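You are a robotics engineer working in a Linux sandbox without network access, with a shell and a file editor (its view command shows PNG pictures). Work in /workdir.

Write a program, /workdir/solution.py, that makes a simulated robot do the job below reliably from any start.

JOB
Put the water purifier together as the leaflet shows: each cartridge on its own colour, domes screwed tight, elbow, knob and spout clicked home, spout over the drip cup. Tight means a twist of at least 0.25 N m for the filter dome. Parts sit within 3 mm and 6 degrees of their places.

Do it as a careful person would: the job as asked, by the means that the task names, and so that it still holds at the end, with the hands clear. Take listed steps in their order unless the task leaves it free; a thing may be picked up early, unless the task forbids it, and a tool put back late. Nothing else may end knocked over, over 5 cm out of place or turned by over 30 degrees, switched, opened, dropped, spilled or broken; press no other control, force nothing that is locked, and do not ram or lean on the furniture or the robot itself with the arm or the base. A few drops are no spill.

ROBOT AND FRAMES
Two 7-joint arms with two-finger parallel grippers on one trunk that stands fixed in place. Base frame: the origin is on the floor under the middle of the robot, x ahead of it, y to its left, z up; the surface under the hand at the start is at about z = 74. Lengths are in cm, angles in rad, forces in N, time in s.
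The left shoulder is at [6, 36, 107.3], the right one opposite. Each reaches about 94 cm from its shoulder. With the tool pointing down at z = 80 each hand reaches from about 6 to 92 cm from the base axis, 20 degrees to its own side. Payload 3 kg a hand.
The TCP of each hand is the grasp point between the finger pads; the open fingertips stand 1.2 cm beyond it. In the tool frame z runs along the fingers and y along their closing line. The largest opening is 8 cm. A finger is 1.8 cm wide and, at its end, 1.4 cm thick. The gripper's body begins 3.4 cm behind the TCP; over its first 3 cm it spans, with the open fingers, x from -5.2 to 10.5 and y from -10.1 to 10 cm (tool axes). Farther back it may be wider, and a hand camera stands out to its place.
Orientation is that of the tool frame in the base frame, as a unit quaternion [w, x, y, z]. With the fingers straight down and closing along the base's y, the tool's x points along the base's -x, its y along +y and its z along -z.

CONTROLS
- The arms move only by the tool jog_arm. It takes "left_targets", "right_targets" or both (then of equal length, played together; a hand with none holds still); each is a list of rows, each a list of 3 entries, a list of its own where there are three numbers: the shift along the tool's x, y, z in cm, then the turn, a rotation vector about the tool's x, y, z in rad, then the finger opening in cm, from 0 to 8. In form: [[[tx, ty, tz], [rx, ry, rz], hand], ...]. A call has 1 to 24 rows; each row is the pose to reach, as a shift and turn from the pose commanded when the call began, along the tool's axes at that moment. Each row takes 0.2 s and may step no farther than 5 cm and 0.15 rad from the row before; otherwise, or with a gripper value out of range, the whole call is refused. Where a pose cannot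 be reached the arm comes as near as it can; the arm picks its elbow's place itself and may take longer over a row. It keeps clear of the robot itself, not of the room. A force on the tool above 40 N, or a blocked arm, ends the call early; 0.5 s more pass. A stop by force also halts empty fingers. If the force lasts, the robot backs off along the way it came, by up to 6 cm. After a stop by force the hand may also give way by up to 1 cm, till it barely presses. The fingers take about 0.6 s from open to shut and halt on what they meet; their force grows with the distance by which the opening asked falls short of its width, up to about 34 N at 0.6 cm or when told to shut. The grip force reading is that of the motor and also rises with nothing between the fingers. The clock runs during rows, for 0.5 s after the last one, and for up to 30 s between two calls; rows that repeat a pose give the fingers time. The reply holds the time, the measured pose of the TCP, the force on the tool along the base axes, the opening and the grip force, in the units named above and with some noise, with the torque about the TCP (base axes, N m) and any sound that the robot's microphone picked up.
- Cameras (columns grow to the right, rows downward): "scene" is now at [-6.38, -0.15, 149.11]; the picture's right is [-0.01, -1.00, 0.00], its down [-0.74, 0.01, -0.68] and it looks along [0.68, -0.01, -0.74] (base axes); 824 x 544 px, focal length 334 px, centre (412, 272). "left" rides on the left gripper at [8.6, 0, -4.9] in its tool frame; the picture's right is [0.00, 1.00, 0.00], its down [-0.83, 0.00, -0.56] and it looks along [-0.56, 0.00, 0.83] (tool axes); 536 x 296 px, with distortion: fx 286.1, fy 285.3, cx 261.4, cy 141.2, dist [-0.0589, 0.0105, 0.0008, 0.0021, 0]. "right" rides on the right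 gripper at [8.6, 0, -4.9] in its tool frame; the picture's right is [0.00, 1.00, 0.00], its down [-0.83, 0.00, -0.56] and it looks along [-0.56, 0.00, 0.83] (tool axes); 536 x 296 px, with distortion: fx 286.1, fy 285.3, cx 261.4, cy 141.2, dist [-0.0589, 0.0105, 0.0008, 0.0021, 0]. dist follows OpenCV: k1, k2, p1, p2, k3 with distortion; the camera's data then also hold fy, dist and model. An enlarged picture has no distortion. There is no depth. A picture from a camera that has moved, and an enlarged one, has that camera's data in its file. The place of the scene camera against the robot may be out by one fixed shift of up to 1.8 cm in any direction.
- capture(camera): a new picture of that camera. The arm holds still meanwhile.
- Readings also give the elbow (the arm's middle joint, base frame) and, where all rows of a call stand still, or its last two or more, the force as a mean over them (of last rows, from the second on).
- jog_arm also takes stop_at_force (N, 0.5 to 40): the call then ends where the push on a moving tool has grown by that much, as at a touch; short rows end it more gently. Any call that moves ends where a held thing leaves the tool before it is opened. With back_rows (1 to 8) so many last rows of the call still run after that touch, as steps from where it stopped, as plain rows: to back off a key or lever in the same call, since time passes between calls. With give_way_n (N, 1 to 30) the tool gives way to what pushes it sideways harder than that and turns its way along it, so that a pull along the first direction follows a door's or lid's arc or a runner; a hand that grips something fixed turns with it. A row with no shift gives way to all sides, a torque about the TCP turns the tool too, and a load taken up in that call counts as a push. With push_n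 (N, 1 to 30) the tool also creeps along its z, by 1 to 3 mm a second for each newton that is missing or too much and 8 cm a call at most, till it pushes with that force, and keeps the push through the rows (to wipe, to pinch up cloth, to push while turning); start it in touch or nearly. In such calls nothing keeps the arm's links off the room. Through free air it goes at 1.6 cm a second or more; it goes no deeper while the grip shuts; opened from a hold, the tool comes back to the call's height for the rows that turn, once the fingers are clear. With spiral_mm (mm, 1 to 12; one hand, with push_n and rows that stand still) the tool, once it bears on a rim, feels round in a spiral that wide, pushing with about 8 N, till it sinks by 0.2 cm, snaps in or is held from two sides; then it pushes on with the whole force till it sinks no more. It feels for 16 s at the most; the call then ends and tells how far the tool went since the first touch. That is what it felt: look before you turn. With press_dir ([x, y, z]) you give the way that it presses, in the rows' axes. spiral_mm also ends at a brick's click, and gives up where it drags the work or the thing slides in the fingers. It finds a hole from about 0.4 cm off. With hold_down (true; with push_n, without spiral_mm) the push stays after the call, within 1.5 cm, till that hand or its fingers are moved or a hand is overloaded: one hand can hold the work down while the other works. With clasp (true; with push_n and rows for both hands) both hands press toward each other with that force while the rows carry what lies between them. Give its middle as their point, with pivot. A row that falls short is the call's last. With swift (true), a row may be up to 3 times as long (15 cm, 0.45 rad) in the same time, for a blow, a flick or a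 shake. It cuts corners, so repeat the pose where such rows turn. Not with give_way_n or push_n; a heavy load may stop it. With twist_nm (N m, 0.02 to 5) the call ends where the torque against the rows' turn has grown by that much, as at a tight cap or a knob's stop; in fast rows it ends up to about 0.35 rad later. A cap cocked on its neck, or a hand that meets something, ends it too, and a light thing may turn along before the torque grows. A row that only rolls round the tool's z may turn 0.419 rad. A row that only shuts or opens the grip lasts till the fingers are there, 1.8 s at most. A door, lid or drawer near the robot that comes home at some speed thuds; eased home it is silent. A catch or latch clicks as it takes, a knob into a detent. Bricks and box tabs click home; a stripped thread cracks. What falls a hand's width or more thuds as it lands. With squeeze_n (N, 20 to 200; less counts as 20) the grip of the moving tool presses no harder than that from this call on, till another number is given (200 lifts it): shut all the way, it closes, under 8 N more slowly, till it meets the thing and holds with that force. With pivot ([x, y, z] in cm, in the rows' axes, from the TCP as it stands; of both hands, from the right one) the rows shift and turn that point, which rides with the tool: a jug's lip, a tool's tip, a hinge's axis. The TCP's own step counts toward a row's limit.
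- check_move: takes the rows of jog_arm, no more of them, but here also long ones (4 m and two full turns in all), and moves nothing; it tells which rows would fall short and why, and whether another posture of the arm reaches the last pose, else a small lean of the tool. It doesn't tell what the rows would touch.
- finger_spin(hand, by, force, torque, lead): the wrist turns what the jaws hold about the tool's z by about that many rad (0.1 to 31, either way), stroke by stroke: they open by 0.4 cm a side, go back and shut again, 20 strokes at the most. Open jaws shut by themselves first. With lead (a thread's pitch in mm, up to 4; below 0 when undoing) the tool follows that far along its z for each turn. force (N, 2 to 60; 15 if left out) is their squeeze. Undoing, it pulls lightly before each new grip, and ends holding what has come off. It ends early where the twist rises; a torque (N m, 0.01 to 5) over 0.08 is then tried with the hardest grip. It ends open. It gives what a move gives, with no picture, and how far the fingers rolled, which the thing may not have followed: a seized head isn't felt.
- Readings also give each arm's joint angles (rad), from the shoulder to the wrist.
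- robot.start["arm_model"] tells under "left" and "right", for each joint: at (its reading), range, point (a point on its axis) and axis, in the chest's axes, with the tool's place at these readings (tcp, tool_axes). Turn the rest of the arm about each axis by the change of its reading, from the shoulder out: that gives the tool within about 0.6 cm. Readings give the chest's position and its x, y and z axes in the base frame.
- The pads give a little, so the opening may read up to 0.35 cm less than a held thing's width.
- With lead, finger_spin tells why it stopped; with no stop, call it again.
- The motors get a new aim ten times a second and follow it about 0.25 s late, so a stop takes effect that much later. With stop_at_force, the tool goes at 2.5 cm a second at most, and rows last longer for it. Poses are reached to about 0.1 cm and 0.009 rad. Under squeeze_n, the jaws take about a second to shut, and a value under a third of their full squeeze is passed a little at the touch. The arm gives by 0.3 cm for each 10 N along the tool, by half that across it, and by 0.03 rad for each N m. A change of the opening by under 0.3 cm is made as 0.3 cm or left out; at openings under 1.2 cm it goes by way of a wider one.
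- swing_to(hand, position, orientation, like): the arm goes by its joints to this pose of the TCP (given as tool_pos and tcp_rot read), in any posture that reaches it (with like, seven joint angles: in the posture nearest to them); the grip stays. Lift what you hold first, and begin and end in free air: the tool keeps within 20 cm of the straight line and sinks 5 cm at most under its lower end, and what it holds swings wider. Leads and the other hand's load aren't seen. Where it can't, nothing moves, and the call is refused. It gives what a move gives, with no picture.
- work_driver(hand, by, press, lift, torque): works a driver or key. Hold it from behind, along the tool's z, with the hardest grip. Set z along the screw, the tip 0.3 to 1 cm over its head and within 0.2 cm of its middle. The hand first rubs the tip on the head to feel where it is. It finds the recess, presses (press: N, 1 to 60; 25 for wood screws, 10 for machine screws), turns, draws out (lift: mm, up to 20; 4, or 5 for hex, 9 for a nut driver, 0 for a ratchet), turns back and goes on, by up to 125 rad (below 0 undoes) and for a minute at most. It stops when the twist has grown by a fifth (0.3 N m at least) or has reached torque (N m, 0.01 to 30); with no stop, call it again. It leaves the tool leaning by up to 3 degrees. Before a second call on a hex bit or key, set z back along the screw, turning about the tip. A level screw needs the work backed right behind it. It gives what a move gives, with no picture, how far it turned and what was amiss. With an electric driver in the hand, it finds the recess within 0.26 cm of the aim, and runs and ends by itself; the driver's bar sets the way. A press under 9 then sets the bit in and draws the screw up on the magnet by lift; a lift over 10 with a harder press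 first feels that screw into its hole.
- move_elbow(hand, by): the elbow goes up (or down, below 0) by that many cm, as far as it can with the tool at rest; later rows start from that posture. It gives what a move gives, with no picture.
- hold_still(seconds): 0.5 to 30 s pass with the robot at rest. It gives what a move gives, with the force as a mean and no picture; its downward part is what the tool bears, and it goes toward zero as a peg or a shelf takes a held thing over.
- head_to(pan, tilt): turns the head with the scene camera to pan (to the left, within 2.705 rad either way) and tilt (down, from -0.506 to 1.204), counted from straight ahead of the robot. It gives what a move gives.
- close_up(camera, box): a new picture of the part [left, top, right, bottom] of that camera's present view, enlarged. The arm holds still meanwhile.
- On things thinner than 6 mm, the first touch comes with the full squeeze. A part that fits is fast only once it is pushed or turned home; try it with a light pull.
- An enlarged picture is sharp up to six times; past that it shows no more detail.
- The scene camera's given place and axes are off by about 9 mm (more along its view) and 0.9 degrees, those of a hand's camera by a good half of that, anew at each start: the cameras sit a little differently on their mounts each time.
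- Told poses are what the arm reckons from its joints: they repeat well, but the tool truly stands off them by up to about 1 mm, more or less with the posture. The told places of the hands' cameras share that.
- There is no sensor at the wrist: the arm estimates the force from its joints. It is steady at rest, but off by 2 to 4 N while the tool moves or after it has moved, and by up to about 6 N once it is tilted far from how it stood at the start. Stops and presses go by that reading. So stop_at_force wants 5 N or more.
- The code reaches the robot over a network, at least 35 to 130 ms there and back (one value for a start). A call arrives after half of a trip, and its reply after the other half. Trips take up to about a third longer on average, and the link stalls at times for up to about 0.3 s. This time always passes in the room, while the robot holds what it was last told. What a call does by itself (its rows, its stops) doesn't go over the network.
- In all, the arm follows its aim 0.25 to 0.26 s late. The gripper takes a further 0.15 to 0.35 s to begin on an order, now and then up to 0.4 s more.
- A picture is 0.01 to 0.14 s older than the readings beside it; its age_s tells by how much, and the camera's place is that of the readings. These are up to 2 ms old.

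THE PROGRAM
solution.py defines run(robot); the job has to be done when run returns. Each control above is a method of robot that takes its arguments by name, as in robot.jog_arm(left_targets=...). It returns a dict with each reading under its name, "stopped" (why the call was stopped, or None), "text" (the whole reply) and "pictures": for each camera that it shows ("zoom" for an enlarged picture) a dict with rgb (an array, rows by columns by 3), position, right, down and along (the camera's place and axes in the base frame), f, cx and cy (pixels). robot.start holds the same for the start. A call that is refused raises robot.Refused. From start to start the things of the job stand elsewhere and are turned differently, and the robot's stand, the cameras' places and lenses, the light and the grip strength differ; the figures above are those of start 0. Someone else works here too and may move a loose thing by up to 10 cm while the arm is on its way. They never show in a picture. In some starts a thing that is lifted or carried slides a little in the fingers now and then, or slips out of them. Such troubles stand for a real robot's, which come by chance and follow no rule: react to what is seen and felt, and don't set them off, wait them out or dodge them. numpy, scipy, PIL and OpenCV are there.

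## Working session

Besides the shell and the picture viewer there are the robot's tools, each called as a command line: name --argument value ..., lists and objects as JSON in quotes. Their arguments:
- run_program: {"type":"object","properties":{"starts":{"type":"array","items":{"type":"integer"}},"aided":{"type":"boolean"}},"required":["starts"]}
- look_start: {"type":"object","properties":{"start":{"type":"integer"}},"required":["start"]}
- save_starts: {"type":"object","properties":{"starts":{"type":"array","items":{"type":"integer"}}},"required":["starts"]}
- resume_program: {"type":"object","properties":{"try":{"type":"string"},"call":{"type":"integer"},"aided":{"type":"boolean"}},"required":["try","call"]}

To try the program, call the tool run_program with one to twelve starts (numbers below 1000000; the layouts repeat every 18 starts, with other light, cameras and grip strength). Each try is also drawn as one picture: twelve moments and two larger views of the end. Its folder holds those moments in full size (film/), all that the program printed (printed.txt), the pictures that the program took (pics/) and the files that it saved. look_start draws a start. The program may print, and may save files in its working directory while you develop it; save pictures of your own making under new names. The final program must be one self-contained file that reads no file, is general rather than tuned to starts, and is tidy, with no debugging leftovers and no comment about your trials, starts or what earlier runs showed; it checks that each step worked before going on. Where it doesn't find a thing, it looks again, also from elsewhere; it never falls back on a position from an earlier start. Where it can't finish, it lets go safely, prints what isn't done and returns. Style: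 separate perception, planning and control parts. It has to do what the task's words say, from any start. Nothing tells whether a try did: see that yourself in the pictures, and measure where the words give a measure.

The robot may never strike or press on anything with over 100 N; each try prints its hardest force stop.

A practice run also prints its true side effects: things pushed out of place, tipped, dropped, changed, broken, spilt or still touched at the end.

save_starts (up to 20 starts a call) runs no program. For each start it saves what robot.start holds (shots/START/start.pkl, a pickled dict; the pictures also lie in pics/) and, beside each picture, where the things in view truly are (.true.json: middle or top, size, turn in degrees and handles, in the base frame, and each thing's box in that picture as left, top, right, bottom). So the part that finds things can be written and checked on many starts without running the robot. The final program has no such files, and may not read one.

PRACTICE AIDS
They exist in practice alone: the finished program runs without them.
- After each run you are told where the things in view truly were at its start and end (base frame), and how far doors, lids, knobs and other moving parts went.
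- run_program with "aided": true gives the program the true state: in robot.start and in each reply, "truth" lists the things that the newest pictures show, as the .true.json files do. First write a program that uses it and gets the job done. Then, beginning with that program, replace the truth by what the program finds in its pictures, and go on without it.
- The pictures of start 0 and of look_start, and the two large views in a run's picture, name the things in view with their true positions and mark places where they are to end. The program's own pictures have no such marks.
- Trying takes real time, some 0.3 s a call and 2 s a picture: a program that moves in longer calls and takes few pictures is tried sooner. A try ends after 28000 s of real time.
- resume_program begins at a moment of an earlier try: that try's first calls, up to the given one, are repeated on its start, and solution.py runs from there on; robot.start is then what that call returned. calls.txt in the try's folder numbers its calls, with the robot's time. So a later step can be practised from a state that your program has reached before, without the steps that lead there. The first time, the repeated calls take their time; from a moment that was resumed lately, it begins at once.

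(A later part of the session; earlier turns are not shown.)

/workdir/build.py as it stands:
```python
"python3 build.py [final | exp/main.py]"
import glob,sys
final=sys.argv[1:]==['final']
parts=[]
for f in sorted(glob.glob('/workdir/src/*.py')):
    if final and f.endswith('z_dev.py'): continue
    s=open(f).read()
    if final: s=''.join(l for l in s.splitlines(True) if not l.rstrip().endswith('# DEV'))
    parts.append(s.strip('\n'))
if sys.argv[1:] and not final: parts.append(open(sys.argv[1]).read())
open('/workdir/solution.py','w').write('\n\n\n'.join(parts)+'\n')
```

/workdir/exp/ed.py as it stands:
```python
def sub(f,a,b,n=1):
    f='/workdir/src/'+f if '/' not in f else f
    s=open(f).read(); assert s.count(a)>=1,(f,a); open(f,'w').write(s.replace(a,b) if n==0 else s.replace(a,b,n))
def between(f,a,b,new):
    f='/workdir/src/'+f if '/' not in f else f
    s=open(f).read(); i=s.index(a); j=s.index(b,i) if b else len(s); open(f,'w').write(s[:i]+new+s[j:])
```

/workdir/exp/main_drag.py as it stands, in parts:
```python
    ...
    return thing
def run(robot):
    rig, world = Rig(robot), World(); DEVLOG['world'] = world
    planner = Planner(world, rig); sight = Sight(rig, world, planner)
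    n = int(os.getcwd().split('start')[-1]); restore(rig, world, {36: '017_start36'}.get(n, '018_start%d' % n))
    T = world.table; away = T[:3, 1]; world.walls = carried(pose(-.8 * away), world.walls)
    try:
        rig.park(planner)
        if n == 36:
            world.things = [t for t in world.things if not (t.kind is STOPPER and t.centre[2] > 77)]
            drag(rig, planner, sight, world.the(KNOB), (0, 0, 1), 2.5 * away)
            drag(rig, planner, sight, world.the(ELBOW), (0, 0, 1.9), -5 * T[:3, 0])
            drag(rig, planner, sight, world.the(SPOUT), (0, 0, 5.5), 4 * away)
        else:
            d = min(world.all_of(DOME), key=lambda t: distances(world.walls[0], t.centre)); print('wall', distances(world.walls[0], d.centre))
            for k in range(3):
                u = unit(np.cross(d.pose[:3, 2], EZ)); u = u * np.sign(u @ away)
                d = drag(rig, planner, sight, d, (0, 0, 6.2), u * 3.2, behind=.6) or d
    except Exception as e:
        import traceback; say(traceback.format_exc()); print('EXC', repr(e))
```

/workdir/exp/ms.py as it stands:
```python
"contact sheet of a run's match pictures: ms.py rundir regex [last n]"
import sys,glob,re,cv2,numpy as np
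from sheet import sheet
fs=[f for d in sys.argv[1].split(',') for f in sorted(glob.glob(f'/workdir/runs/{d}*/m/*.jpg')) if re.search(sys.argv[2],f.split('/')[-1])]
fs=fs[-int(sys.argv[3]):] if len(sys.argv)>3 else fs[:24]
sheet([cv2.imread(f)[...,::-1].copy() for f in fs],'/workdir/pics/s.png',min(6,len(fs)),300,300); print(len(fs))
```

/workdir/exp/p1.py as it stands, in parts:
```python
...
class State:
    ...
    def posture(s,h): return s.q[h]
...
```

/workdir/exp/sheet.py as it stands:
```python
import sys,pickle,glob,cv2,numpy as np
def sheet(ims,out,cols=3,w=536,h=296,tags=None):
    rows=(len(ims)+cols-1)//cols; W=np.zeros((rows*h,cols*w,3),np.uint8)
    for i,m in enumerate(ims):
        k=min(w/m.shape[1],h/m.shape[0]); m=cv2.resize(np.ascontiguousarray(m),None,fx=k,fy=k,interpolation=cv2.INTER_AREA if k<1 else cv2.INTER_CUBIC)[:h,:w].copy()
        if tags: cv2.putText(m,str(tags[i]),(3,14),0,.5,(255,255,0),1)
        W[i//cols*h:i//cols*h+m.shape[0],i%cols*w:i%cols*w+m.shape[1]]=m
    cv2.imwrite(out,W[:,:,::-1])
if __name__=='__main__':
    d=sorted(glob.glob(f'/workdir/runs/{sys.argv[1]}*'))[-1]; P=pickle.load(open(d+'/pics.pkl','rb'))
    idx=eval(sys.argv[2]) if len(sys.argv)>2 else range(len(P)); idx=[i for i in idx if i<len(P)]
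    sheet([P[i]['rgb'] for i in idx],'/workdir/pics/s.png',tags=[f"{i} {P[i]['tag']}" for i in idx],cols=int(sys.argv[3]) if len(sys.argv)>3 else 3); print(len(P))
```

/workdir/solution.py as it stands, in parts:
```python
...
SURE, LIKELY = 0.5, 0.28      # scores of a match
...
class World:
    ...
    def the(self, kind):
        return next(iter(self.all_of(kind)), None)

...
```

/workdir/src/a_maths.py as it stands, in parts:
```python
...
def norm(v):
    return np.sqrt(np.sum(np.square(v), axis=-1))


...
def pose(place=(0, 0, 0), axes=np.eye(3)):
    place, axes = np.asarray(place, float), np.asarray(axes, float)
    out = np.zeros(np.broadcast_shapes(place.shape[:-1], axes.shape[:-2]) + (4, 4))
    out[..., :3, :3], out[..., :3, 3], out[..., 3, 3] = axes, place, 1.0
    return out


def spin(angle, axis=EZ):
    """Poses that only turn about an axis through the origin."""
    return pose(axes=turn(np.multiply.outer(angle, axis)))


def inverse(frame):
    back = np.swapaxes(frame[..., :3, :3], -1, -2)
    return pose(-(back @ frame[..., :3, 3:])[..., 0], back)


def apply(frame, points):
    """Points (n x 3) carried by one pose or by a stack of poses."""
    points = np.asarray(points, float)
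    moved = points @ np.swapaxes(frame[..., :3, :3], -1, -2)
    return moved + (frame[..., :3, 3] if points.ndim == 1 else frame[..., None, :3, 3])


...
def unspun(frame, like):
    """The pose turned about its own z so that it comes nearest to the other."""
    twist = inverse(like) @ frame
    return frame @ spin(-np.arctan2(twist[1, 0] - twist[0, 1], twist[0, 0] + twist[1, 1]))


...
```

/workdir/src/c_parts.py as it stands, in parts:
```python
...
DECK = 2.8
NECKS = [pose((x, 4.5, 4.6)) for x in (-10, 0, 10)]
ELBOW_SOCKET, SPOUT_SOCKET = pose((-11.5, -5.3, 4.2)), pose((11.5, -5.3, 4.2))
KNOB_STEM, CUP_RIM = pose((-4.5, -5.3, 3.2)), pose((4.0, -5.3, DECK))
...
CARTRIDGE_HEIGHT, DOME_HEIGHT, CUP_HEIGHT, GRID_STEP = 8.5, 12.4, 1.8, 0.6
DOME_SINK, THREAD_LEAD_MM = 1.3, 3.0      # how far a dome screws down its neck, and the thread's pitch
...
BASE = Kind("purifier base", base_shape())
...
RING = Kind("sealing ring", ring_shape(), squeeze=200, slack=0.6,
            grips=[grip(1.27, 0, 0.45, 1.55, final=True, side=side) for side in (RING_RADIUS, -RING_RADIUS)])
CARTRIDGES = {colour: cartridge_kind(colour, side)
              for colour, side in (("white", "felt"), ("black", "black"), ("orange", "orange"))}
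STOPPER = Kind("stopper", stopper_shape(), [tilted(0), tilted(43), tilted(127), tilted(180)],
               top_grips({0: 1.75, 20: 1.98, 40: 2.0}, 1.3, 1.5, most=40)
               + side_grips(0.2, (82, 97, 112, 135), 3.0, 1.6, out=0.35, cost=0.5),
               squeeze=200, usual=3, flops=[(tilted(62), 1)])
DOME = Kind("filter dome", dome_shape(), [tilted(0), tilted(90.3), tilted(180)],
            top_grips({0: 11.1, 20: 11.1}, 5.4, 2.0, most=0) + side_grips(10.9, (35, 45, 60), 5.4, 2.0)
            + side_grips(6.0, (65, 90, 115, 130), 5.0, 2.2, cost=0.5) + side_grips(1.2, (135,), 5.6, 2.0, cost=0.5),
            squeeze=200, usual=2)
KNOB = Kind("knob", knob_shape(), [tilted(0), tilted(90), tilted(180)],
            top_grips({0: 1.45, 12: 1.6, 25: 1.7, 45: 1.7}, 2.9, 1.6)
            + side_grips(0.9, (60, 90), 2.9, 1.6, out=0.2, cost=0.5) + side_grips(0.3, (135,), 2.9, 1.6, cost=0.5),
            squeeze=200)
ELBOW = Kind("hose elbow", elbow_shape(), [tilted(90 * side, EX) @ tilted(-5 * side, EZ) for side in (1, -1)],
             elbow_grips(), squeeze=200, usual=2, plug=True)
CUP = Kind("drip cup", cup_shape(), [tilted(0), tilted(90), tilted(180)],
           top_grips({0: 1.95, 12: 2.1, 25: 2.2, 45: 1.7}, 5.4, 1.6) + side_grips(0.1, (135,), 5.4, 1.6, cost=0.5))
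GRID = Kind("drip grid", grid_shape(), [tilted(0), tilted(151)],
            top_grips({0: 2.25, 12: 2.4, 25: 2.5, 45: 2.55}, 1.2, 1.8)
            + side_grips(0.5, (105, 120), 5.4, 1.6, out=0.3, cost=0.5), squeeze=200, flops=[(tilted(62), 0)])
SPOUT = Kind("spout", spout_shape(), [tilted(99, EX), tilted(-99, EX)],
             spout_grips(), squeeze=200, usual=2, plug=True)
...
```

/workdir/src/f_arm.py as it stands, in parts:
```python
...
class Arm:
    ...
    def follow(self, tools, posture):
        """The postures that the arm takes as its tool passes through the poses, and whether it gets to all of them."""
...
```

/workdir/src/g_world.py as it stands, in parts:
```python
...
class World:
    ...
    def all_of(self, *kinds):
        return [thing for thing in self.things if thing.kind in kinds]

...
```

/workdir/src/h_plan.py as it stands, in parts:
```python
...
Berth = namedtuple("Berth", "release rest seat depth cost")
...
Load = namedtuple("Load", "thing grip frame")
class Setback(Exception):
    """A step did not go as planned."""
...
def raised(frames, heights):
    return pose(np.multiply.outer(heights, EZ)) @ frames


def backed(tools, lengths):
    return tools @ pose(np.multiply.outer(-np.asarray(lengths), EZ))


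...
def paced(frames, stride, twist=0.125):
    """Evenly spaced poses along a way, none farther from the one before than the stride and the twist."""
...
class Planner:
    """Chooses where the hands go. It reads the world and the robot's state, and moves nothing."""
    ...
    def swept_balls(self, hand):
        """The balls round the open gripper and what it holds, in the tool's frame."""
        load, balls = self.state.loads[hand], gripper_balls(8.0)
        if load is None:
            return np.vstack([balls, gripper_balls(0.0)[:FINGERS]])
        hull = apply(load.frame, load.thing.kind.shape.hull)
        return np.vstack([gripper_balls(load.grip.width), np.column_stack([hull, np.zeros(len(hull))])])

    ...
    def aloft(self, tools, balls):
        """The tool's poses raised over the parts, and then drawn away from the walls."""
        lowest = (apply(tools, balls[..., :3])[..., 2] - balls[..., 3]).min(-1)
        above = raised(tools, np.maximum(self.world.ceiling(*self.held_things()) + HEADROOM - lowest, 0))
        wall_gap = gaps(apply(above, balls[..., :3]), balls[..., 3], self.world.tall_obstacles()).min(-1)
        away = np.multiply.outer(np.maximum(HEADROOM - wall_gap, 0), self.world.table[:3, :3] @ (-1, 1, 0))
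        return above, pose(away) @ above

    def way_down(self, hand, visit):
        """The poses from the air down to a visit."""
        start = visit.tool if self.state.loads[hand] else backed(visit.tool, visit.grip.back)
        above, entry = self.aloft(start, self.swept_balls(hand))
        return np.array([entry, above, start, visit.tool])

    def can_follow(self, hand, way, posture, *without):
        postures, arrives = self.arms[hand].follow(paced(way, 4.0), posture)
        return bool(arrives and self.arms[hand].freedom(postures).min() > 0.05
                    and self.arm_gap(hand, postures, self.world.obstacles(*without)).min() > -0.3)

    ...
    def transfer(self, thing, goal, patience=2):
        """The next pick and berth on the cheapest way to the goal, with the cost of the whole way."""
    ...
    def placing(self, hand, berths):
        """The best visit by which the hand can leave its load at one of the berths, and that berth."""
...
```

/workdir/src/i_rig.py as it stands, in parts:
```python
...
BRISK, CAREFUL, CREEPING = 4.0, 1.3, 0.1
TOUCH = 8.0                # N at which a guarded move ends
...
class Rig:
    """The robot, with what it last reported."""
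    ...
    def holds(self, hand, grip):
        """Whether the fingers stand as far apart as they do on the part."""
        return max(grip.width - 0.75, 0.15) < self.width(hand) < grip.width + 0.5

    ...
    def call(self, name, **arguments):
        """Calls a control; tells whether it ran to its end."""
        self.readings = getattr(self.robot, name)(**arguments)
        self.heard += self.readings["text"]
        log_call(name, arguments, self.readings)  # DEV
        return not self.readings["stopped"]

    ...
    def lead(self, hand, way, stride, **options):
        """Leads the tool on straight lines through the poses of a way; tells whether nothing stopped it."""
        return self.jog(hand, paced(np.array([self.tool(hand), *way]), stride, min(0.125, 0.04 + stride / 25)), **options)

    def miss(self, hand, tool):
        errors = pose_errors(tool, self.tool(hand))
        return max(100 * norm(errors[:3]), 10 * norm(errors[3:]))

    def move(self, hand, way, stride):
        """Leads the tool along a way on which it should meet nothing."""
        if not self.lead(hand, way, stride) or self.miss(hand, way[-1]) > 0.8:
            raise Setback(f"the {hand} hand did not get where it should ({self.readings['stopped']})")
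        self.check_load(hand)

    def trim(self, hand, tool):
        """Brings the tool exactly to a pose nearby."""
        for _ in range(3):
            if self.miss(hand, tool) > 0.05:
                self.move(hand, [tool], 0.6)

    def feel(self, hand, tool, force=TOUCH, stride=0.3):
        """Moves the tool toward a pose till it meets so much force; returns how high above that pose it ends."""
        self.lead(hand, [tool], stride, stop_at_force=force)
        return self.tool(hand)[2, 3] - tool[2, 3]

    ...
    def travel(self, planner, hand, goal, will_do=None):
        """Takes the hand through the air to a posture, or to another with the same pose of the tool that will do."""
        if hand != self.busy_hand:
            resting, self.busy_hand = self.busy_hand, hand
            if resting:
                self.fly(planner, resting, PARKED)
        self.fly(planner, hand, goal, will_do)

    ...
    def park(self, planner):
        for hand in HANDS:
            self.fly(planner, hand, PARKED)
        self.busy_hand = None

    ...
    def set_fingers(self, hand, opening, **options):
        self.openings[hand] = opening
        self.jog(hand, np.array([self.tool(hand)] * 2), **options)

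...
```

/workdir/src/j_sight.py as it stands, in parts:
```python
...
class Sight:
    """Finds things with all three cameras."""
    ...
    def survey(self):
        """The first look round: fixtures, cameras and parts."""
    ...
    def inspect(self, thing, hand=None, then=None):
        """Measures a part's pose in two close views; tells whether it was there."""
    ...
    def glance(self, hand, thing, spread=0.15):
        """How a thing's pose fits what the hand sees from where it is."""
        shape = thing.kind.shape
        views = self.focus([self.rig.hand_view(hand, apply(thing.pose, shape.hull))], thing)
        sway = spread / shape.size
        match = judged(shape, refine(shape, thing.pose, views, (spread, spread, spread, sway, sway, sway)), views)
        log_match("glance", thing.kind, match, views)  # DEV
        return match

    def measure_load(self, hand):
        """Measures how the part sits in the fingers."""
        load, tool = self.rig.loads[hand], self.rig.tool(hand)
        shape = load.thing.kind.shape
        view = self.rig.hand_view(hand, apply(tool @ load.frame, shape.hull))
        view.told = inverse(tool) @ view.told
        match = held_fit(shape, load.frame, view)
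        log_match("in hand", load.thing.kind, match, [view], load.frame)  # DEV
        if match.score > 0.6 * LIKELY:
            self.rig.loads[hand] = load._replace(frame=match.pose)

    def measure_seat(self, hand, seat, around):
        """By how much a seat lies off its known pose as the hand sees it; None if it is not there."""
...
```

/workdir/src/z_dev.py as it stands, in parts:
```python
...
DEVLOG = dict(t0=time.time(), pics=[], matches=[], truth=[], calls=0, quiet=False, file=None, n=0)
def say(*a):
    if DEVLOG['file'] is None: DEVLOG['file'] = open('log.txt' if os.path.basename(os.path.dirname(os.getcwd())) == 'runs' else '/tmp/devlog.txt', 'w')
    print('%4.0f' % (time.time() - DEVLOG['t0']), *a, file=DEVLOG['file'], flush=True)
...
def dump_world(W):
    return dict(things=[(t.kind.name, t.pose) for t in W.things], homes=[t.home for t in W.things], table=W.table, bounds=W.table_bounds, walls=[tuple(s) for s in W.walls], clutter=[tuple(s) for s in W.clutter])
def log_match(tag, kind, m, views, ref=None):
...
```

```bash
cd /workdir && cat > src/k_skills.py <<'EOF'
# ======================================================================================
# Control: picking, placing and fastening
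# ======================================================================================

HOVER = 1.0                # height over a seat at which a part is lined up with it
CLICK_PUSH = 28.0          # N
TIGHT = 0.4                # N m; a dome counts as tight from 0.25 on


class Skills:
    """What one hand does with one part. Each skill checks its result, and raises a Setback if that is wrong."""

    def __init__(self, rig, world, planner, sight):
        self.rig, self.world, self.planner, self.sight = rig, world, planner, sight

    # ---- Coming and going ----

    def approach(self, visit, thing, height):
        """Takes the hand through the air, and down till it is that high over a visit."""
        rig, planner, hand = self.rig, self.planner, visit.hand
        way = planner.way_down(hand, visit)
        entry = rig.arms[hand].follow(paced(way[::-1], 3.0), visit.posture)[0][-1]
        self.aim = visit.tool
        rig.travel(planner, hand, entry, lambda posture: planner.can_follow(hand, way, posture, thing))
        if not planner.can_follow(hand, way, rig.posture(hand), thing):
            raise Setback(f"the {hand} arm cannot come down from where it is")
        if not rig.loads[hand]:
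            rig.openings[hand] = visit.grip.opening
            self.sight.confirm(hand, thing)
        rig.move(hand, [*way[:2], raised(way[2], height)], CAREFUL)

    def withdraw(self, hand, back=0.0):
        """Backs the hand off along its fingers, and raises it over the parts."""
        rig = self.rig
        start = backed(rig.tool(hand), back)
        above, entry = self.planner.aloft(start, self.planner.swept_balls(hand))
        rig.move(hand, [start, raised(start, min(1.5, above[2, 3] - start[2, 3]))], 0.6)
        rig.move(hand, [above, entry], 2.5)

    # ---- Picking ----

    def pick(self, visit, thing):
        rig, hand, grip = self.rig, visit.hand, visit.grip
        self.approach(visit, thing, 3.0)
        self.sight.confirm(hand, thing)
        rig.lead(hand, [backed(visit.tool, grip.back), visit.tool], 0.4, stop_at_force=TOUCH)
        if rig.miss(hand, visit.tool) > 0.3:
            raise Setback(f"the fingers met something on their way to the {thing.kind.name}")
        rig.trim(hand, visit.tool)
        rig.set_fingers(hand, 0.0, squeeze_n=thing.kind.squeeze)
        if not rig.holds(hand, grip):
            raise Setback(f"the fingers missed the {thing.kind.name}")
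        rig.loads[hand] = Load(thing, grip, inverse(grip.frame))
        self.withdraw(hand)
        self.sight.measure_load(hand)

    # ---- Placing ----

    def line_up(self, hand, target, height, seat):
        """Brings the load exactly over its target; returns the tool's pose that puts it there."""
        rig = self.rig
        self.sight.measure_load(hand)
        load = rig.loads[hand]
        if load.thing.kind.shape.fold > 1:
            target = unspun(target, rig.tool(hand) @ load.frame)
        if seat:
            target = pose(self.sight.measure_seat(hand, seat, target[:3, 3])) @ target
        tool = target @ inverse(load.frame)
        rig.trim(hand, raised(tool, height))
        return tool

    def lower(self, visit, berth):
        """Lowers the load till it touches its berth, and makes sure that it has gone in."""
        rig, hand = self.rig, visit.hand
        name, heights = rig.loads[hand].thing.kind.name, sorted({min(berth.depth, 1.6) + HOVER, berth.depth + HOVER})
        self.approach(visit, rig.loads[hand].thing, heights[-1] + 0.5)
        tool = self.line_up(hand, visit.part, heights[-1], berth.seat)
        if len(heights) > 1:
            if rig.feel(hand, raised(tool, HOVER)) > 0.3:
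                raise Setback(f"the {name} does not pass over what is under it")
            tool = self.line_up(hand, visit.part, HOVER, berth.seat)
        for _ in range(3):
            if rig.feel(hand, raised(tool, -0.05 * berth.depth ** 0.5), stride=0.2) < 0.35:
                return tool
            rig.move(hand, [raised(tool, heights[0])], 0.6)
            tool = self.line_up(hand, visit.part, heights[0], berth.seat)
        raise Setback(f"the {name} does not go in")

    def let_go(self, hand, berth):
        rig = self.rig
        thing, grip, _ = rig.loads[hand]
        rig.loads[hand], thing.pose = None, berth.rest
        rig.set_fingers(hand, grip.opening)
        self.withdraw(hand, grip.back)

    # ---- Fastening ----

    def click(self, hand, tool):
        """Pushes the load home; tells whether it clicked."""
        self.rig.feel(hand, raised(tool, -1.3), CLICK_PUSH, CREEPING)
        self.rig.call("hold_still", seconds=0.5)
        return "snap" in self.rig.heard or "click" in self.rig.heard

    def screw(self, hand):
        """Turns the load down its thread; tells whether it came tight at the thread's end."""
        rig, start = self.rig, self.rig.tool(hand)[2, 3]
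        for _ in range(4):
            rig.call("finger_spin", hand=hand, by=24.0, force=20.0, torque=TIGHT, lead=THREAD_LEAD_MM)
            if "torque asked for" in rig.readings["text"]:
                return start - rig.tool(hand)[2, 3] > DOME_SINK - 0.35
        return False
EOF
cat > src/l_job.py <<'EOF'
# ======================================================================================
# The job: the leaflet's steps, one after the other
# ======================================================================================

# A step: the part's pose on the base when it is let go, how far it sinks after that, how deep it
# reaches into its seat, the step whose part is that seat, and how it is made fast.
Step = namedtuple("Step", "kind place sink depth seat fastening")
SETBACKS = 8               # that one step may suffer


def leaflet_steps(paint):
    rings = [Step(RING, neck, neck[2, 3] - DECK, 0.6, None, None) for neck in NECKS]
    cartridges = [Step(CARTRIDGES[paint[index]], neck, 0, 1.6, None, None) for index, neck in enumerate(NECKS)]
    stoppers = [Step(STOPPER, raised(step.place, CARTRIDGE_HEIGHT), 0, 1.0, step, None) for step in cartridges]
    domes = [Step(DOME, neck, DOME_SINK, CARTRIDGE_HEIGHT + 1.7, None, "screw") for neck in NECKS]
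    cup = Step(CUP, CUP_RIM, 0, 0.5, None, None)
    return [*rings, *cartridges, *stoppers, *domes,
            Step(KNOB, KNOB_STEM, 0, 1.1, None, "click"),
            Step(ELBOW, ELBOW_SOCKET @ spin(np.pi), 0, 1.2, None, "click"),
            cup, Step(GRID, raised(CUP_RIM, CUP_HEIGHT - GRID_STEP), 0, GRID_STEP, cup, None),
            Step(SPOUT, SPOUT_SOCKET @ spin(np.pi), 0, 1.2, None, "click")]


class Job:
    def __init__(self, robot):
        self.rig, self.world = Rig(robot), World()
        DEVLOG['world'] = self.world  # DEV
        self.planner = Planner(self.world, self.rig)
        self.sight = Sight(self.rig, self.world, self.planner)
        self.skills = Skills(self.rig, self.world, self.planner, self.sight)
        self.steps = []

    def part_of(self, step):
        return next((part for part in self.world.parts if part.home is step), None)

    def open_steps(self):
        return [step for step in self.steps if not self.part_of(step)]

    def goal_of(self, step):
        base = self.world.the(BASE)
        release = base.pose @ step.place
        return Berth(release, raised(release, -step.sink), self.part_of(step.seat) if step.seat else base, step.depth, 0.0)

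    def advance(self, step):
        """Takes one part one move nearer to the step's end."""
        goal = self.goal_of(step)
        loose = [part for part in self.world.all_of(step.kind) if not part.home]
        if not loose:
            raise Setback(f"no {step.kind.name} is in sight")
        thing, (cost, pick, berth) = min(((part, self.planner.transfer(part, goal)) for part in loose), key=lambda pair: pair[1][0])
        if not self.sight.inspect(thing, pick and pick.hand, pick and pick.posture):
            raise Setback(f"the {thing.kind.name} is not where it was")
        cost, pick, berth = self.planner.transfer(thing, goal)
        if not np.isfinite(cost):
            raise Setback(f"no way to take the {thing.kind.name} to its place")
        say('PLAN', thing.kind.name, '%.1f' % cost, pick.hand, 'grip', [g is pick.grip for g in thing.kind.grips].index(True), 'goal' if berth is goal else berth.rest[:3, 3].round(1))  # DEV
        self.skills.pick(pick, thing)
        visit, berth = self.planner.placing(pick.hand, [berth])
        if visit is None:
            raise Setback(f"the {thing.kind.name} cannot be put down as it is held")
        self.rig.heard = ""
        tool = self.skills.lower(visit, berth)
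        fast = True
        if berth is goal and step.fastening == "click":
            fast = self.skills.click(pick.hand, tool)
        if berth is goal and step.fastening == "screw":
            fast = self.skills.screw(pick.hand)
        self.skills.let_go(pick.hand, berth)
        if not fast:
            raise Setback(f"the {thing.kind.name} is not fast")
        if berth is goal:
            self.sight.verify(pick.hand, thing)
            thing.home = step

    def run(self):
        self.sight.survey()
        self.steps = leaflet_steps(self.world.paint)
        while self.open_steps():
            self.advance(self.open_steps()[0])
        self.rig.park(self.planner)


def run(robot):
    Job(robot).run()
EOF
cd exp && python3 - <<'EOF'
from ed import *
sub('j_sight.py','''    def measure_load(self, hand):''','''    def confirm(self, hand, thing):
        """Makes sure that a part is still where it was measured."""
        match = self.glance(hand, thing)
        if match.share > 0.3 and (match.score < 0.6 * LIKELY or norm(apply(match.pose, thing.kind.shape.centre) - thing.centre) > 0.4):
            raise Setback(f"the {thing.kind.name} has moved")

    def verify(self, hand, thing):
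        match = self.glance(hand, thing)

    def measure_load(self, hand):''')
sub('j_sight.py','''log_match("glance", thing.kind, match, views)''','''log_match("glance", thing.kind, match, views, thing.pose)''')
sub('c_parts.py','grip(1.27, 0, 0.45, 1.55,','grip(1.27, 0, 0.45, 0.85,')
between('z_dev.py','def run(robot):',None,'''def snapshot(job, name):
    d = dump_world(job.world); d['cams'] = {c: (k.mount_error, k.table_tone) for c, k in job.rig.cameras.items()}
    pickle.dump(d, open(name, 'wb'))
def run(robot):
    job = Job(robot); DEVLOG['job'] = job
    try:
        job.run()
    except Exception as e:
        import traceback; say(traceback.format_exc()); print('EXC', repr(e))
    snapshot(job, 'end.pkl')
    import resource; print('%.0f s %d MB' % (time.time() - DEVLOG['t0'], resource.getrusage(resource.RUSAGE_SELF).ru_maxrss / 1024), 'pics', DEVLOG['n'], 'open', len(job.open_steps()))
''')
sub('z_dev.py',"homes=[t.home for t in W.things]","homes=[t.home and [s is t.home for s in DEVLOG['job'].steps].index(True) for t in W.things]")
sub('l_job.py','''        self.steps = leaflet_steps(self.world.paint)
''','''        snapshot(self, 'world.pkl')  # DEV
        self.steps = leaflet_steps(self.world.paint)
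''')
EOF
cd .. && python3 build.py && python3 -c "import solution" && echo ok
```

```text
okTraceback (most recent call last):
  File "<stdin>", line 14, in <module>
  File "/workdir/exp/ed.py", line 6, in between
    s=open(f).read(); i=s.index(a); j=s.index(b,i) if b else len(s); open(f,'w').write(s[:i]+new+s[j:])
                        ~~~~~~~^^^
ValueError: substring not found
```

```bash
cd /workdir/exp && cat >> ../src/z_dev.py <<'EOF'
def snapshot(job, name):
    d = dump_world(job.world); d['cams'] = {c: (k.mount_error, k.table_tone) for c, k in job.rig.cameras.items()}
    pickle.dump(d, open(name, 'wb'))
def run(robot):
    job = Job(robot); DEVLOG['job'] = job
    try:
        job.run()
    except Exception as e:
        import traceback; say(traceback.format_exc()); print('EXC', repr(e))
    snapshot(job, 'end.pkl')
    import resource; print('%.0f s %d MB' % (time.time() - DEVLOG['t0'], resource.getrusage(resource.RUSAGE_SELF).ru_maxrss / 1024), 'pics', DEVLOG['n'], 'open', len(job.open_steps()))
EOF
python3 - <<'EOF'
from ed import *
sub('z_dev.py',"homes=[t.home for t in W.things]","homes=[t.home and [s is t.home for s in DEVLOG['job'].steps].index(True) for t in W.things]")
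sub('l_job.py','''        self.steps = leaflet_steps(self.world.paint)
''','''        snapshot(self, 'world.pkl')  # DEV
        self.steps = leaflet_steps(self.world.paint)
''')
EOF
cd .. && python3 build.py && python3 -c "import solution" && echo ok; grep -c "def confirm" solution.py
```

```text
ok
1
```

run_program --starts '[42,50]' --aided true

```text
start 42: the program ran to its end; ended at 424 s after 319 calls; force stops 0; side effects: wp stopper0 is still touched; picture: runs/023_start42/film.png
truly, at the start (base frame, cm): purifier base middle [61.9, -27.6, 77.1], turned -87.0 degrees; sealing ring middle [45.3, -10.8, 75.7], turned -100.0 degrees; sediment cartridge middle [70.9, 5.5, 78.2], turned -59.0 degrees; cartridge stopper middle [31.0, -43.8, 75.3], turned -32.0 degrees; sealing ring middle [44.0, -18.2, 75.7], turned -100.0 degrees; carbon cartridge middle [60.8, -1.8, 78.2], turned -97.0 degrees; cartridge stopper middle [33.4, -37.8, 75.3], turned 59.0 degrees; sealing ring middle [42.8, -25.6, 75.7], turned -100.0 degrees; mineral cartridge middle [50.4, -1.7, 78.2], turned 36.0 degrees; cartridge stopper middle [64.8, -51.9, 75.3], turned 85.0 degrees; drip cup middle [48.4, -55.3, 74.9], turned 7.0 degrees; drip grid middle [37.6, -58.5, 75.1], turned -99.0 degrees; filter dome middle [50.2, -47.2, 80.2], turned -103.0 degrees; filter dome middle [57.4, -51.0, 80.2], turned -113.0 degrees; filter dome middle [74.3, -58.4, 76.7], turned -10.0 degrees; hose elbow middle [78.8, 2.0, 75.0], turned -92.0 degrees
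truly, at the end (base frame, cm): purifier base middle [61.9, -27.6, 77.1], turned -87.0 degrees; sealing ring middle [66.0, -17.4, 77.0], turned -90.0 degrees; sediment cartridge middle [66.1, -17.5, 84.3], turned -31.0 degrees; cartridge stopper middle [66.0, -17.5, 89.5], turned -58.0 degrees; sealing ring middle [66.4, -27.3, 77.0], turned -140.0 degrees; carbon cartridge middle [66.6, -27.4, 82.8], turned -138.0 degrees; cartridge stopper middle [33.4, -37.8, 75.3], turned 59.0 degrees; sealing ring middle [67.0, -37.4, 77.0], turned -153.0 degrees; mineral cartridge middle [67.0, -37.4, 82.8], turned -7.0 degrees; cartridge stopper middle [64.8, -51.9, 75.3], turned 85.0 degrees; drip cup middle [48.4, -55.3, 74.9], turned 7.0 degrees; drip grid middle [37.6, -58.5, 75.1], turned -99.0 degrees; filter dome middle [50.2, -47.2, 80.2], turned -103.0 degrees; filter dome middle [57.4, -51.0, 80.2], turned -113.0 degrees; filter dome middle [74.3, -58.4, 76.7], turned -10.0 degrees; hose elbow middle [78.8, 2.0, 75.0], turned -92.0 degrees
EXC Setback('the stopper does not go in')
607 s 486 MB pics 119 open 11

start 50: the program ran to its end; ended at 362 s after 290 calls; force stops 0; side effects: wp stopper2 is still touched; picture: runs/023_start50/film.png
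truly, at the start (base frame, cm): purifier base middle [60.3, -23.7, 77.1], turned -92.0 degrees; sealing ring middle [41.6, -8.2, 75.7], turned -99.0 degrees; sediment cartridge middle [46.9, 4.9, 78.2], turned -107.0 degrees; cartridge stopper middle [44.8, -30.8, 75.2], turned 77.0 degrees; sealing ring middle [40.4, -15.6, 75.7], turned -99.0 degrees; carbon cartridge middle [58.1, -1.2, 78.2], turned -8.0 degrees; cartridge stopper middle [32.6, -16.6, 75.3], turned -4.0 degrees; sealing ring middle [39.2, -23.0, 75.7], turned -99.0 degrees; mineral cartridge middle [49.1, 11.6, 78.2], turned 112.0 degrees; cartridge stopper middle [63.0, -44.4, 75.3], turned -166.0 degrees; drip cup middle [29.1, -54.6, 74.9], turned -14.0 degrees; drip grid middle [36.0, -55.2, 75.1], turned -99.0 degrees; filter dome middle [44.0, -52.7, 76.7], turned -31.0 degrees; filter dome middle [54.7, -55.3, 76.7], turned -161.0 degrees; filter dome middle [71.7, -51.7, 76.7], turned 125.0 degrees; hose elbow middle [56.0, 8.2, 75.0], turned -36.0 degrees
truly, at the end (base frame, cm): purifier base middle [60.1, -23.6, 77.1], turned -92.0 degrees; sealing ring middle [65.1, -13.8, 77.0], turned -148.0 degrees; sediment cartridge middle [65.0, -13.9, 84.4], turned -112.0 degrees; cartridge stopper middle [44.8, -30.8, 75.2], turned 77.0 degrees; sealing ring middle [64.8, -23.9, 77.0], turned -152.0 degrees; carbon cartridge middle [64.8, -23.8, 82.8], turned -37.0 degrees; cartridge stopper middle [32.6, -16.6, 75.3], turned -4.0 degrees; sealing ring middle [64.4, -33.9, 77.0], turned -151.0 degrees; mineral cartridge middle [64.4, -33.8, 82.8], turned 31.0 degrees; cartridge stopper middle [65.1, -14.1, 89.4], turned -155.0 degrees; drip grid middle [36.0, -55.2, 75.1], turned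 -99.0 degrees; filter dome middle [44.0, -52.7, 76.7], turned -31.0 degrees; filter dome middle [54.7, -55.3, 76.7], turned -161.0 degrees; filter dome middle [71.7, -51.7, 76.7], turned 125.0 degrees; hose elbow middle [56.0, 8.2, 75.0], turned -36.0 degrees; curved spout middle [72.6, 5.3, 76.4], turned -18.0 degrees
EXC Setback('the stopper does not go in')
524 s 465 MB pics 100 open 11
```

```bash
cd /workdir && grep -n "PLAN" runs/023_start42/log.txt; awk '/PLAN white/{f=1} f' runs/023_start42/log.txt | cut -c1-210 | sed 's/hardest press of base, trunk or arm so far: 0 N//; s/stops so far: [0-9]*//' | head -75
```

```text
131: 255 PLAN sealing ring 2.2 right grip 0 goal
155: 302 PLAN sealing ring 2.2 right grip 1 goal
181: 349 PLAN sealing ring 2.6 right grip 1 goal
209: 399 PLAN white cartridge 1.2 right grip 0 goal
235: 444 PLAN black cartridge 0.9 right grip 0 goal
263: 493 PLAN orange cartridge 0.9 right grip 0 goal
291: 541 PLAN stopper 2.6 right grip 3 goal
 399 PLAN white cartridge 1.2 right grip 0 goal
 402     jog_a r 7  [70.97, 5.44, 91.19] F [0.7, -0.6, 2.0] w 1.25 
 402 glance #85 white cartridge 0.68 sh1.00 sn0.80 e8698899 [70.9, 5.52, 78.42] tilt 0 moved [-0.1, -0.02, 0.15, -0.04, 0.2, -0.0]
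 404     jog_a r 6  [70.97, 5.5, 84.36] F [0.2, 0.3, 2.0] w 5.68 
 404 glance #86 white cartridge 0.51 sh1.00 sn0.89 e8676879 [70.86, 5.53, 78.32] tilt 1 moved [-0.14, -0.01, 0.05, -0.14, 0.06, -0.0]
 407     jog_a r 8 {'stop_at_force': 8.0} [70.92, 5.59, 81.27] F [-0.5, -0.5, 1.1] w 5.68 
 407     jog_a r 1  [71.02, 5.58, 81.34] F [0.3, -0.2, -0.1] w 5.68 
 408     jog_a r 1  [70.98, 5.47, 81.33] F [-1.0, 0.6, 0.3] w 5.68 
 409     jog_a r 1  [70.84, 5.51, 81.33] F [1.0, -0.2, 1.1] w 5.68 
 411     jog_a r 2 {'squeeze_n': 20} [70.86, 5.54, 81.32] F [0.5, 0.6, 1.2] w 3.73 
 413     jog_a r 3  [70.9, 5.54, 82.79] F [0.3, -0.8, -0.4] w 3.73 
 416     jog_a r 6  [70.87, 5.5, 97.25] F [0.1, -0.4, 1.8] w 3.73 
 417 in hand #87 white cartridge 0.56 sh0.75 sn0.90 e7898789 [0.02, 0.01, 3.0] tilt 180 moved [0.02, 0.01, -0.05, -0.03, -0.19, 0.0]
 420     jog_a r 6  [65.96, -17.28, 97.15] F [-0.7, 0.1, 1.5] w 3.73 
 424     jog_a r 7  [66.03, -17.45, 88.91] F [-0.8, -0.6, 2.5] w 3.73 
 424 in hand #88 white cartridge 0.54 sh0.75 sn0.86 e8898887 [0.01, -0.01, 3.0] tilt 180 moved [-0.01, -0.02, 0.0, 0.34, 0.06, 0.0]
 425 seat #89 purifier base 0.19 sh0.31 sn0.89 e0987029 [62.06, -27.58, 77.1] tilt 0 moved [0.05, 0.02, 0.0, 0.0, 0.0, -0.06]
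 426     jog_a r 1  [66.09, -17.34, 88.49] F [-0.6, -0.1, 2.0] w 3.73 
 432     jog_a r 14 {'stop_at_force': 8.0} [66.1, -17.36, 85.93] F [0.6, -1.5, 4.1] w 3.73 
 434     jog_a r 2  [66.09, -17.41, 85.82] F [0.2, -0.5, 2.2] w 5.71 
 435     jog_a r 3  [66.07, -17.39, 87.3] F [1.0, -1.2, 1.0] w 5.71 
 436     jog_a r 2  [66.15, -17.42, 91.89] F [-0.9, -0.5, 0.0] w 5.71 
 437 glance #90 white cartridge 0.66 sh1.00 sn0.81 e8797997 [65.99, -17.44, 82.93] tilt 0 moved [-0.01, -0.05, 0.08, 0.13, -0.32, -0.0]
 440     jog_a r 5  [61.25, -0.75, 92.54] F [-1.2, -1.5, 1.8] w 5.71 
 443     jog_a r 9  [62.81, -5.0, 92.11] F [0.0, -0.4, 2.5] w 5.71 
 444 inspect #92 black cartridge 0.73 sh1.00 sn0.84 e9888898 [60.85, -1.81, 78.23] tilt 0 
 444 PLAN black cartridge 0.9 right grip 0 goal
 446     jog_a r 3  [60.81, -1.82, 91.91] F [0.1, 0.4, 1.6] w 5.71 
 446 glance #93 black cartridge 0.67 sh1.00 sn0.89 e9898888 [60.86, -1.83, 78.32] tilt 1 moved [0.01, -0.02, 0.08, 0.62, 0.33, 0.0]
 448     jog_a r 6  [60.81, -1.89, 84.23] F [-1.0, -2.4, 2.0] w 5.71 
 448 glance #94 black cartridge 0.77 sh1.00 sn0.92 e9897999 [60.83, -1.76, 78.21] tilt 1 moved [-0.02, 0.05, -0.02, 0.49, 0.24, 0.0]
 450     jog_a r 8 {'stop_at_force': 8.0} [60.83, -1.74, 81.28] F [-1.6, 0.7, 1.2] w 5.71 
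 451     jog_a r 1  [60.89, -1.85, 81.28] F [0.8, -1.9, 1.1] w 5.71 
 452     jog_a r 1  [60.88, -1.82, 81.28] F [-0.8, -1.8, -0.3] w 5.71 
 452     jog_a r 1  [60.8, -1.83, 81.26] F [-1.5, -1.5, 1.4] w 5.71 
 455     jog_a r 2 {'squeeze_n': 20} [60.8, -1.81, 81.27] F [-1.0, -0.6, 0.2] w 3.63 
 458     jog_a r 3  [60.84, -1.75, 82.72] F [-1.0, -1.7, 0.7] w 3.63 
 462     jog_a r 7  [60.75, -1.78, 97.9] F [-0.4, -2.2, 0.9] w 3.6 
 462 in hand #95 black cartridge 0.53 sh0.75 sn0.88 e9496996 [-0.02, 0.02, 3.03] tilt 180 moved [-0.02, 0.02, -0.02, -0.08, -0.45, -0.0]
 466     jog_a r 7  [66.48, -27.28, 98.03] F [0.2, 0.0, 1.5] w 3.6 
 470     jog_a r 7  [66.58, -27.45, 88.89] F [0.5, -1.6, -0.4] w 3.6 
 470 in hand #96 black cartridge 0.57 sh0.75 sn0.86 e8887996 [-0.04, 0.03, 3.02] tilt 180 moved [-0.01, 0.01, -0.01, 0.22, 0.02, 0.0]
 471 seat #97 purifier base 0.29 sh0.30 sn0.87 e9877069 [62.04, -27.58, 77.1] tilt 0 moved [0.03, 0.03, 0.0, 0.0, 0.0, -0.09]
 472     jog_a r 1  [66.46, -27.42, 88.54] F [0.0, -0.9, 1.2] w 3.6 
 473     jog_a r 1  [66.68, -27.35, 88.41] F [0.1, -0.6, 1.2] w 3.6 
 475     jog_a r 1  [66.54, -27.39, 88.5] F [-0.9, -0.7, 1.3] w 3.6 
 482     jog_a r 14 {'stop_at_force': 8.0} [66.6, -27.38, 85.87] F [-0.1, -1.4, 2.5] w 3.6 
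 484     jog_a r 2  [66.6, -27.38, 85.87] F [0.0, -1.3, 2.7] w 5.71 
 485     jog_a r 3  [66.58, -27.38, 87.38] F [-0.7, -2.2, 1.6] w 5.71 
 486     jog_a r 2  [66.55, -27.36, 91.73] F [-0.1, -1.3, 1.5] w 5.71 
 486 glance #98 black cartridge 0.68 sh1.00 sn0.91 e9988989 [66.57, -27.39, 82.85] tilt 1 moved [0.06, -0.01, -0.0, 1.17, -0.36, 0.0]
 489     jog_a r 8  [50.55, -0.33, 92.7] F [1.1, -0.7, 2.1] w 5.71 
 492     jog_a r 9  [54.79, 7.47, 91.97] F [0.0, -0.6, 2.3] w 5.71 
 493 inspect #100 orange cartridge 0.73 sh1.00 sn0.81 e8698899 [50.4, -1.72, 78.24] tilt 0 
 493 PLAN orange cartridge 0.9 right grip 0 goal
 496     jog_a r 9  [50.34, -1.71, 91.87] F [0.0, -0.7, 1.2] w 5.71 
 496 glance #101 orange cartridge 0.77 sh1.00 sn0.87 e8898999 [50.43, -1.75, 78.35] tilt 0 moved [0.02, -0.02, 0.11, 0.5, -0.35, -0.0]
 498     jog_a r 6  [50.41, -1.79, 84.24] F [-0.8, -0.6, 0.6] w 5.71 
 499 glance #102 orange cartridge 0.72 sh1.00 sn0.93 e9797999 [50.4, -1.67, 78.27] tilt 0 moved [-0.0, 0.06, 0.02, 0.49, -0.26, 0.0]
 501     jog_a r 8 {'stop_at_force': 8.0} [50.43, -1.67, 81.28] F [0.3, -1.0, 2.0] w 5.71 
 501     jog_a r 1  [50.43, -1.68, 81.3] F [0.3, -1.0, 1.9] w 5.71 
 502     jog_a r 1  [50.42, -1.8, 81.32] F [0.2, -0.7, 2.3] w 5.71 
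 503     jog_a r 1  [50.37, -1.65, 81.31] F [-0.5, -1.1, 0.9] w 5.71 
 506     jog_a r 2 {'squeeze_n': 20} [50.38, -1.67, 81.24] F [-1.1, -1.9, 1.6] w 3.8 
 508     jog_a r 3  [50.38, -1.68, 82.75] F [-0.1, -1.4, -0.3] w 3.8 
 510     jog_a r 7  [50.42, -1.77, 97.96] F [0.0, -1.1, -1.0] w 3.8 
 511 in hand #103 orange cartridge 0.59 sh0.75 sn0.94 e9898979 [0.02, -0.01, 2.98] tilt 179 moved [0.02, -0.01, -0.07, 0.15, -1.02, 0.0]
 515     jog_a r 10  [67.03, -37.36, 97.62] F [-0.2, -1.0, 0.0] w 3.8 
 519     jog_a r 8  [67.05, -37.24, 88.84] F [-0.2, -2.0, 1.4] w 3.8 
 519 in hand #104 orange cartridge 0.67 sh0.75 sn0.82 e8996999 [0.01, -0.0, 2.93] tilt 179 moved [-0.01, 0.0, -0.05, 0.27, 0.05, 0.0]
 520 seat #105 purifier base 0.33 sh0.49 sn0.82 e9777859 [62.07, -27.57, 77.1] tilt 0 moved [0.05, 0.03, 0.0, 0.0, 0.0, -0.07]
 521     jog_a r 1  [67.07, -37.27, 88.5] F [0.9, -1.7, 1.1] w 3.8 
 522     jog_a r 1  [67.15, -37.41, 88.32] F [-0.5, 1.3, -0.5] w 3.8 
 524     jog_a r 1  [67.06, -37.19, 88.45] F [-0.1, -0.2, 0.5] w 3.8 
 530     jog_a r 14 {'stop_at_force': 8.0} [67.09, -37.33, 85.83] F [0.0, -0.3, 3.8] w 3.8 
```

```bash
cd /workdir && cat > exp/lg.sh <<'EOF'
#!/bin/bash
# lg.sh run_start pattern n : log from the first line matching the pattern
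awk "/$2/{f=1} f" /workdir/runs/$1*/log.txt | sed 's/hardest press of base, trunk or arm so far: [0-9]* N//; s/stops so far: [0-9]*//; s/jog_a //; s/stop_at_force/saf/; s/  */ /g; s/, /,/g' | cut -c1-${4:-170} | head -${3:-40}
EOF
chmod +x exp/lg.sh; exp/lg.sh 023_start42 "PLAN stopper" 45; exp/lg.sh 023_start50 "PLAN stopper" 32 | tail -17
```

```text
 541 PLAN stopper 2.6 right grip 3 goal
 544 r 11 [30.99,-43.89,92.01] F [0.4,-3.1,2.6] w 5.71 
 545 glance #109 stopper 0.77 sh1.00 sn0.95 e9999989 [31.04,-43.84,75.41] tilt 1 moved [0.06,0.01,0.1,-0.82,-0.59,0.03]
 547 r 10 [30.94,-43.88,79.94] F [0.8,-4.0,2.4] w 2.81 
 548 glance #110 stopper 0.79 sh1.00 sn0.90 e7999999 [31.03,-43.82,75.34] tilt 1 moved [0.04,0.03,0.03,-0.91,-0.54,0.01]
 549 r 8 {'saf': 8.0} [31.04,-43.79,77.08] F [1.2,-3.3,1.0] w 2.81 
 550 r 1 [31.02,-43.89,77.0] F [1.2,-3.2,2.1] w 2.81 
 551 r 1 [30.91,-43.84,77.01] F [-0.6,-2.7,1.7] w 2.81 
 551 r 1 [31.11,-43.77,77.02] F [0.7,-2.8,1.0] w 2.81 
 553 r 2 {'squeeze_n': 200} [31.11,-43.78,77.01] F [0.0,-3.3,1.0] w 1.16 
 555 r 3 [31.08,-43.85,78.46] F [0.2,-2.6,0.5] w 1.16 
 558 r 7 [31.05,-43.78,93.66] F [1.1,-3.7,1.1] w 1.16 
 559 in hand #111 stopper 0.59 sh0.57 sn0.87 e8997899 [-1.12,0.01,1.34] tilt 140 moved [-0.04,0.01,0.05,-0.0,0.38,-0.0]
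 564 r 11 [66.02,-17.44,93.63] F [-3.1,-1.3,1.1] w 1.16 
 566 r 2 [65.99,-17.45,91.63] F [-1.9,-3.4,1.6] w 1.16 
 567 in hand #112 stopper 0.57 sh0.57 sn0.83 e8997999 [-1.14,-0.0,1.37] tilt 140 moved [-0.01,-0.01,0.03,0.0,-0.7,0.0]
 567 seat #113 white cartridge 0.18 sh0.46 sn0.50 e3000397 [66.07,-17.42,82.85] tilt 0 moved [0.07,-0.03,0.0,-0.0,-0.0,-0.0]
 570 r 1 [66.1,-17.36,91.2] F [-2.4,-3.0,2.1] w 1.16 
 571 r 1 [66.1,-17.36,91.2] F [-2.3,-3.0,2.1] w 1.16 
 572 r 1 [66.08,-17.48,91.2] F [-0.7,-2.0,-1.1] w 1.16 
 577 r 11 {'saf': 8.0} [66.04,-17.39,89.71] F [-0.9,-2.4,3.4] w 1.16 stopped in row 10 (right hand): the force on the tool changed by as much as was asked; the commanded 
 579 r 3 [66.08,-17.44,91.13] F [-1.5,-1.0,1.2] w 1.16 
 580 in hand #114 stopper 0.56 sh0.59 sn0.84 e8997889 [-1.15,0.01,1.35] tilt 140 moved [-0.01,0.02,-0.02,0.05,0.07,0.04]
 580 seat #115 white cartridge 0.19 sh0.46 sn0.52 e4000486 [66.1,-17.44,82.85] tilt 0 moved [0.1,-0.05,-0.0,-0.0,-0.0,0.0]
 582 r 1 [66.07,-17.45,91.24] F [-1.1,-2.5,2.4] w 1.16 
 583 r 1 [66.05,-17.45,91.12] F [-1.3,-1.4,0.6] w 1.16 
 584 r 1 [66.08,-17.46,91.24] F [-1.8,-2.4,0.2] w 1.16 
 589 r 11 {'saf': 8.0} [66.13,-17.38,89.71] F [-1.6,-1.0,2.7] w 1.16 stopped in row 11 (right hand): the force on the tool changed by as much as was asked; the commanded 
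 591 r 3 [66.1,-17.49,91.19] F [-1.7,-2.0,1.2] w 1.16 
 592 in hand #116 stopper 0.56 sh0.57 sn0.88 e8997899 [-1.14,0.02,1.37] tilt 140 moved [0.0,0.0,0.02,0.02,-0.0,0.02]
 593 seat #117 white cartridge 0.16 sh0.46 sn0.39 e4002266 [66.09,-17.45,82.85] tilt 0 moved [0.09,-0.06,0.0,0.0,0.0,0.0]
 594 r 1 [66.09,-17.49,91.16] F [-2.1,-1.2,2.4] w 1.16 
 600 r 11 {'saf': 8.0} [66.11,-17.45,89.68] F [-2.3,-3.6,2.2] w 1.16 stopped in row 11 (right hand): the force on the tool changed by as much as was asked; the commanded 
 603 r 3 [65.95,-17.49,91.2] F [-2.0,-2.6,1.8] w 1.16 
 603 in hand #118 stopper 0.55 sh0.54 sn0.90 e9997999 [-1.15,0.04,1.37] tilt 140 moved [-0.01,0.02,0.0,0.07,-0.04,0.06]
 604 seat #119 white cartridge 0.20 sh0.46 sn0.48 e4400286 [66.06,-17.45,82.85] tilt 0 moved [0.06,-0.06,-0.0,-0.0,0.0,0.0]
 605 r 1 [66.07,-17.42,91.23] F [-0.8,-2.2,0.6] w 1.16 
 606 r 1 [66.05,-17.51,91.2] F [-2.4,-1.5,1.3] w 1.16 
 607 r 1 [66.04,-17.5,91.18] F [-2.5,-4.0,0.9] w 1.16 
 607 Traceback (most recent call last):
 File "solution.py",line 2369,in run
 job.run()
 ~~~~~~~^^
 File "solution.py",line 2305,in run
 self.advance(self.open_steps()[0])
 483 in hand #93 stopper 0.40 sh0.71 sn0.98 e9989949 [-0.05,-0.04,1.47] tilt 179 moved [0.02,-0.0,0.03,-0.13,0.21,0.0]
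 483 seat #94 white cartridge 0.34 sh0.91 sn0.41 e6525677 [65.08,-13.84,82.85] tilt 0 moved [-0.14,0.06,0.0,-0.0,0.0,-0.0]
 484 r 1 [65.11,-13.93,90.83] F [1.2,1.0,1.3] w 1.18 
 485 r 1 [65.01,-13.89,90.93] F [0.8,0.9,0.5] w 1.18 
 486 r 1 [64.96,-13.97,90.8] F [1.3,1.2,0.7] w 1.18 
 491 r 10 {'saf': 8.0} [65.11,-13.84,89.33] F [0.6,1.0,1.6] w 1.18 stopped in row 10 (right hand): the force on the tool changed by as much as was asked; the commanded po
 493 r 3 [65.0,-13.93,90.87] F [1.2,-0.6,-1.7] w 1.18 
 493 in hand #95 stopper 0.37 sh0.69 sn0.95 e9999949 [-0.04,-0.03,1.46] tilt 179 moved [0.01,0.01,-0.01,0.04,0.35,-0.0]
 494 seat #96 white cartridge 0.13 sh0.85 sn0.35 e4100467 [65.15,-13.83,82.85] tilt 0 moved [-0.07,0.07,0.0,0.0,-0.0,-0.0]
 495 r 1 [65.09,-13.98,90.85] F [1.1,-0.1,-1.9] w 1.18 
 496 r 1 [65.14,-13.88,90.87] F [1.3,-0.3,-1.4] w 1.18 
 504 r 11 {'saf': 8.0} [65.18,-13.76,89.35] F [1.9,0.1,0.5] w 1.18 stopped in row 11 (right hand): the force on the tool changed by as much as was asked; the commanded po
 506 r 3 [65.1,-14.02,90.86] F [2.0,2.2,-1.6] w 1.18 
 507 in hand #97 stopper 0.39 sh0.71 sn0.93 e9899949 [-0.04,-0.03,1.44] tilt 179 moved [-0.0,-0.0,-0.02,-0.04,0.05,0.0]
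 507 seat #98 white cartridge 0.21 sh0.86 sn0.52 e5301676 [65.06,-13.9,82.85] tilt 0 moved [-0.16,0.01,-0.0,0.0,0.0,-0.0]
 509 r 1 [64.96,-13.87,90.82] F [3.3,0.4,-1.3] w 1.18 
 510 r 1 [65.0,-14.01,90.9] F [2.7,1.5,0.2] w 1.18 
```

```bash
cd /workdir/exp && python3 ms.py 023_start42 "seat|inhand|glance_08[0-4]|glance_07" 24
```

```text
24
```

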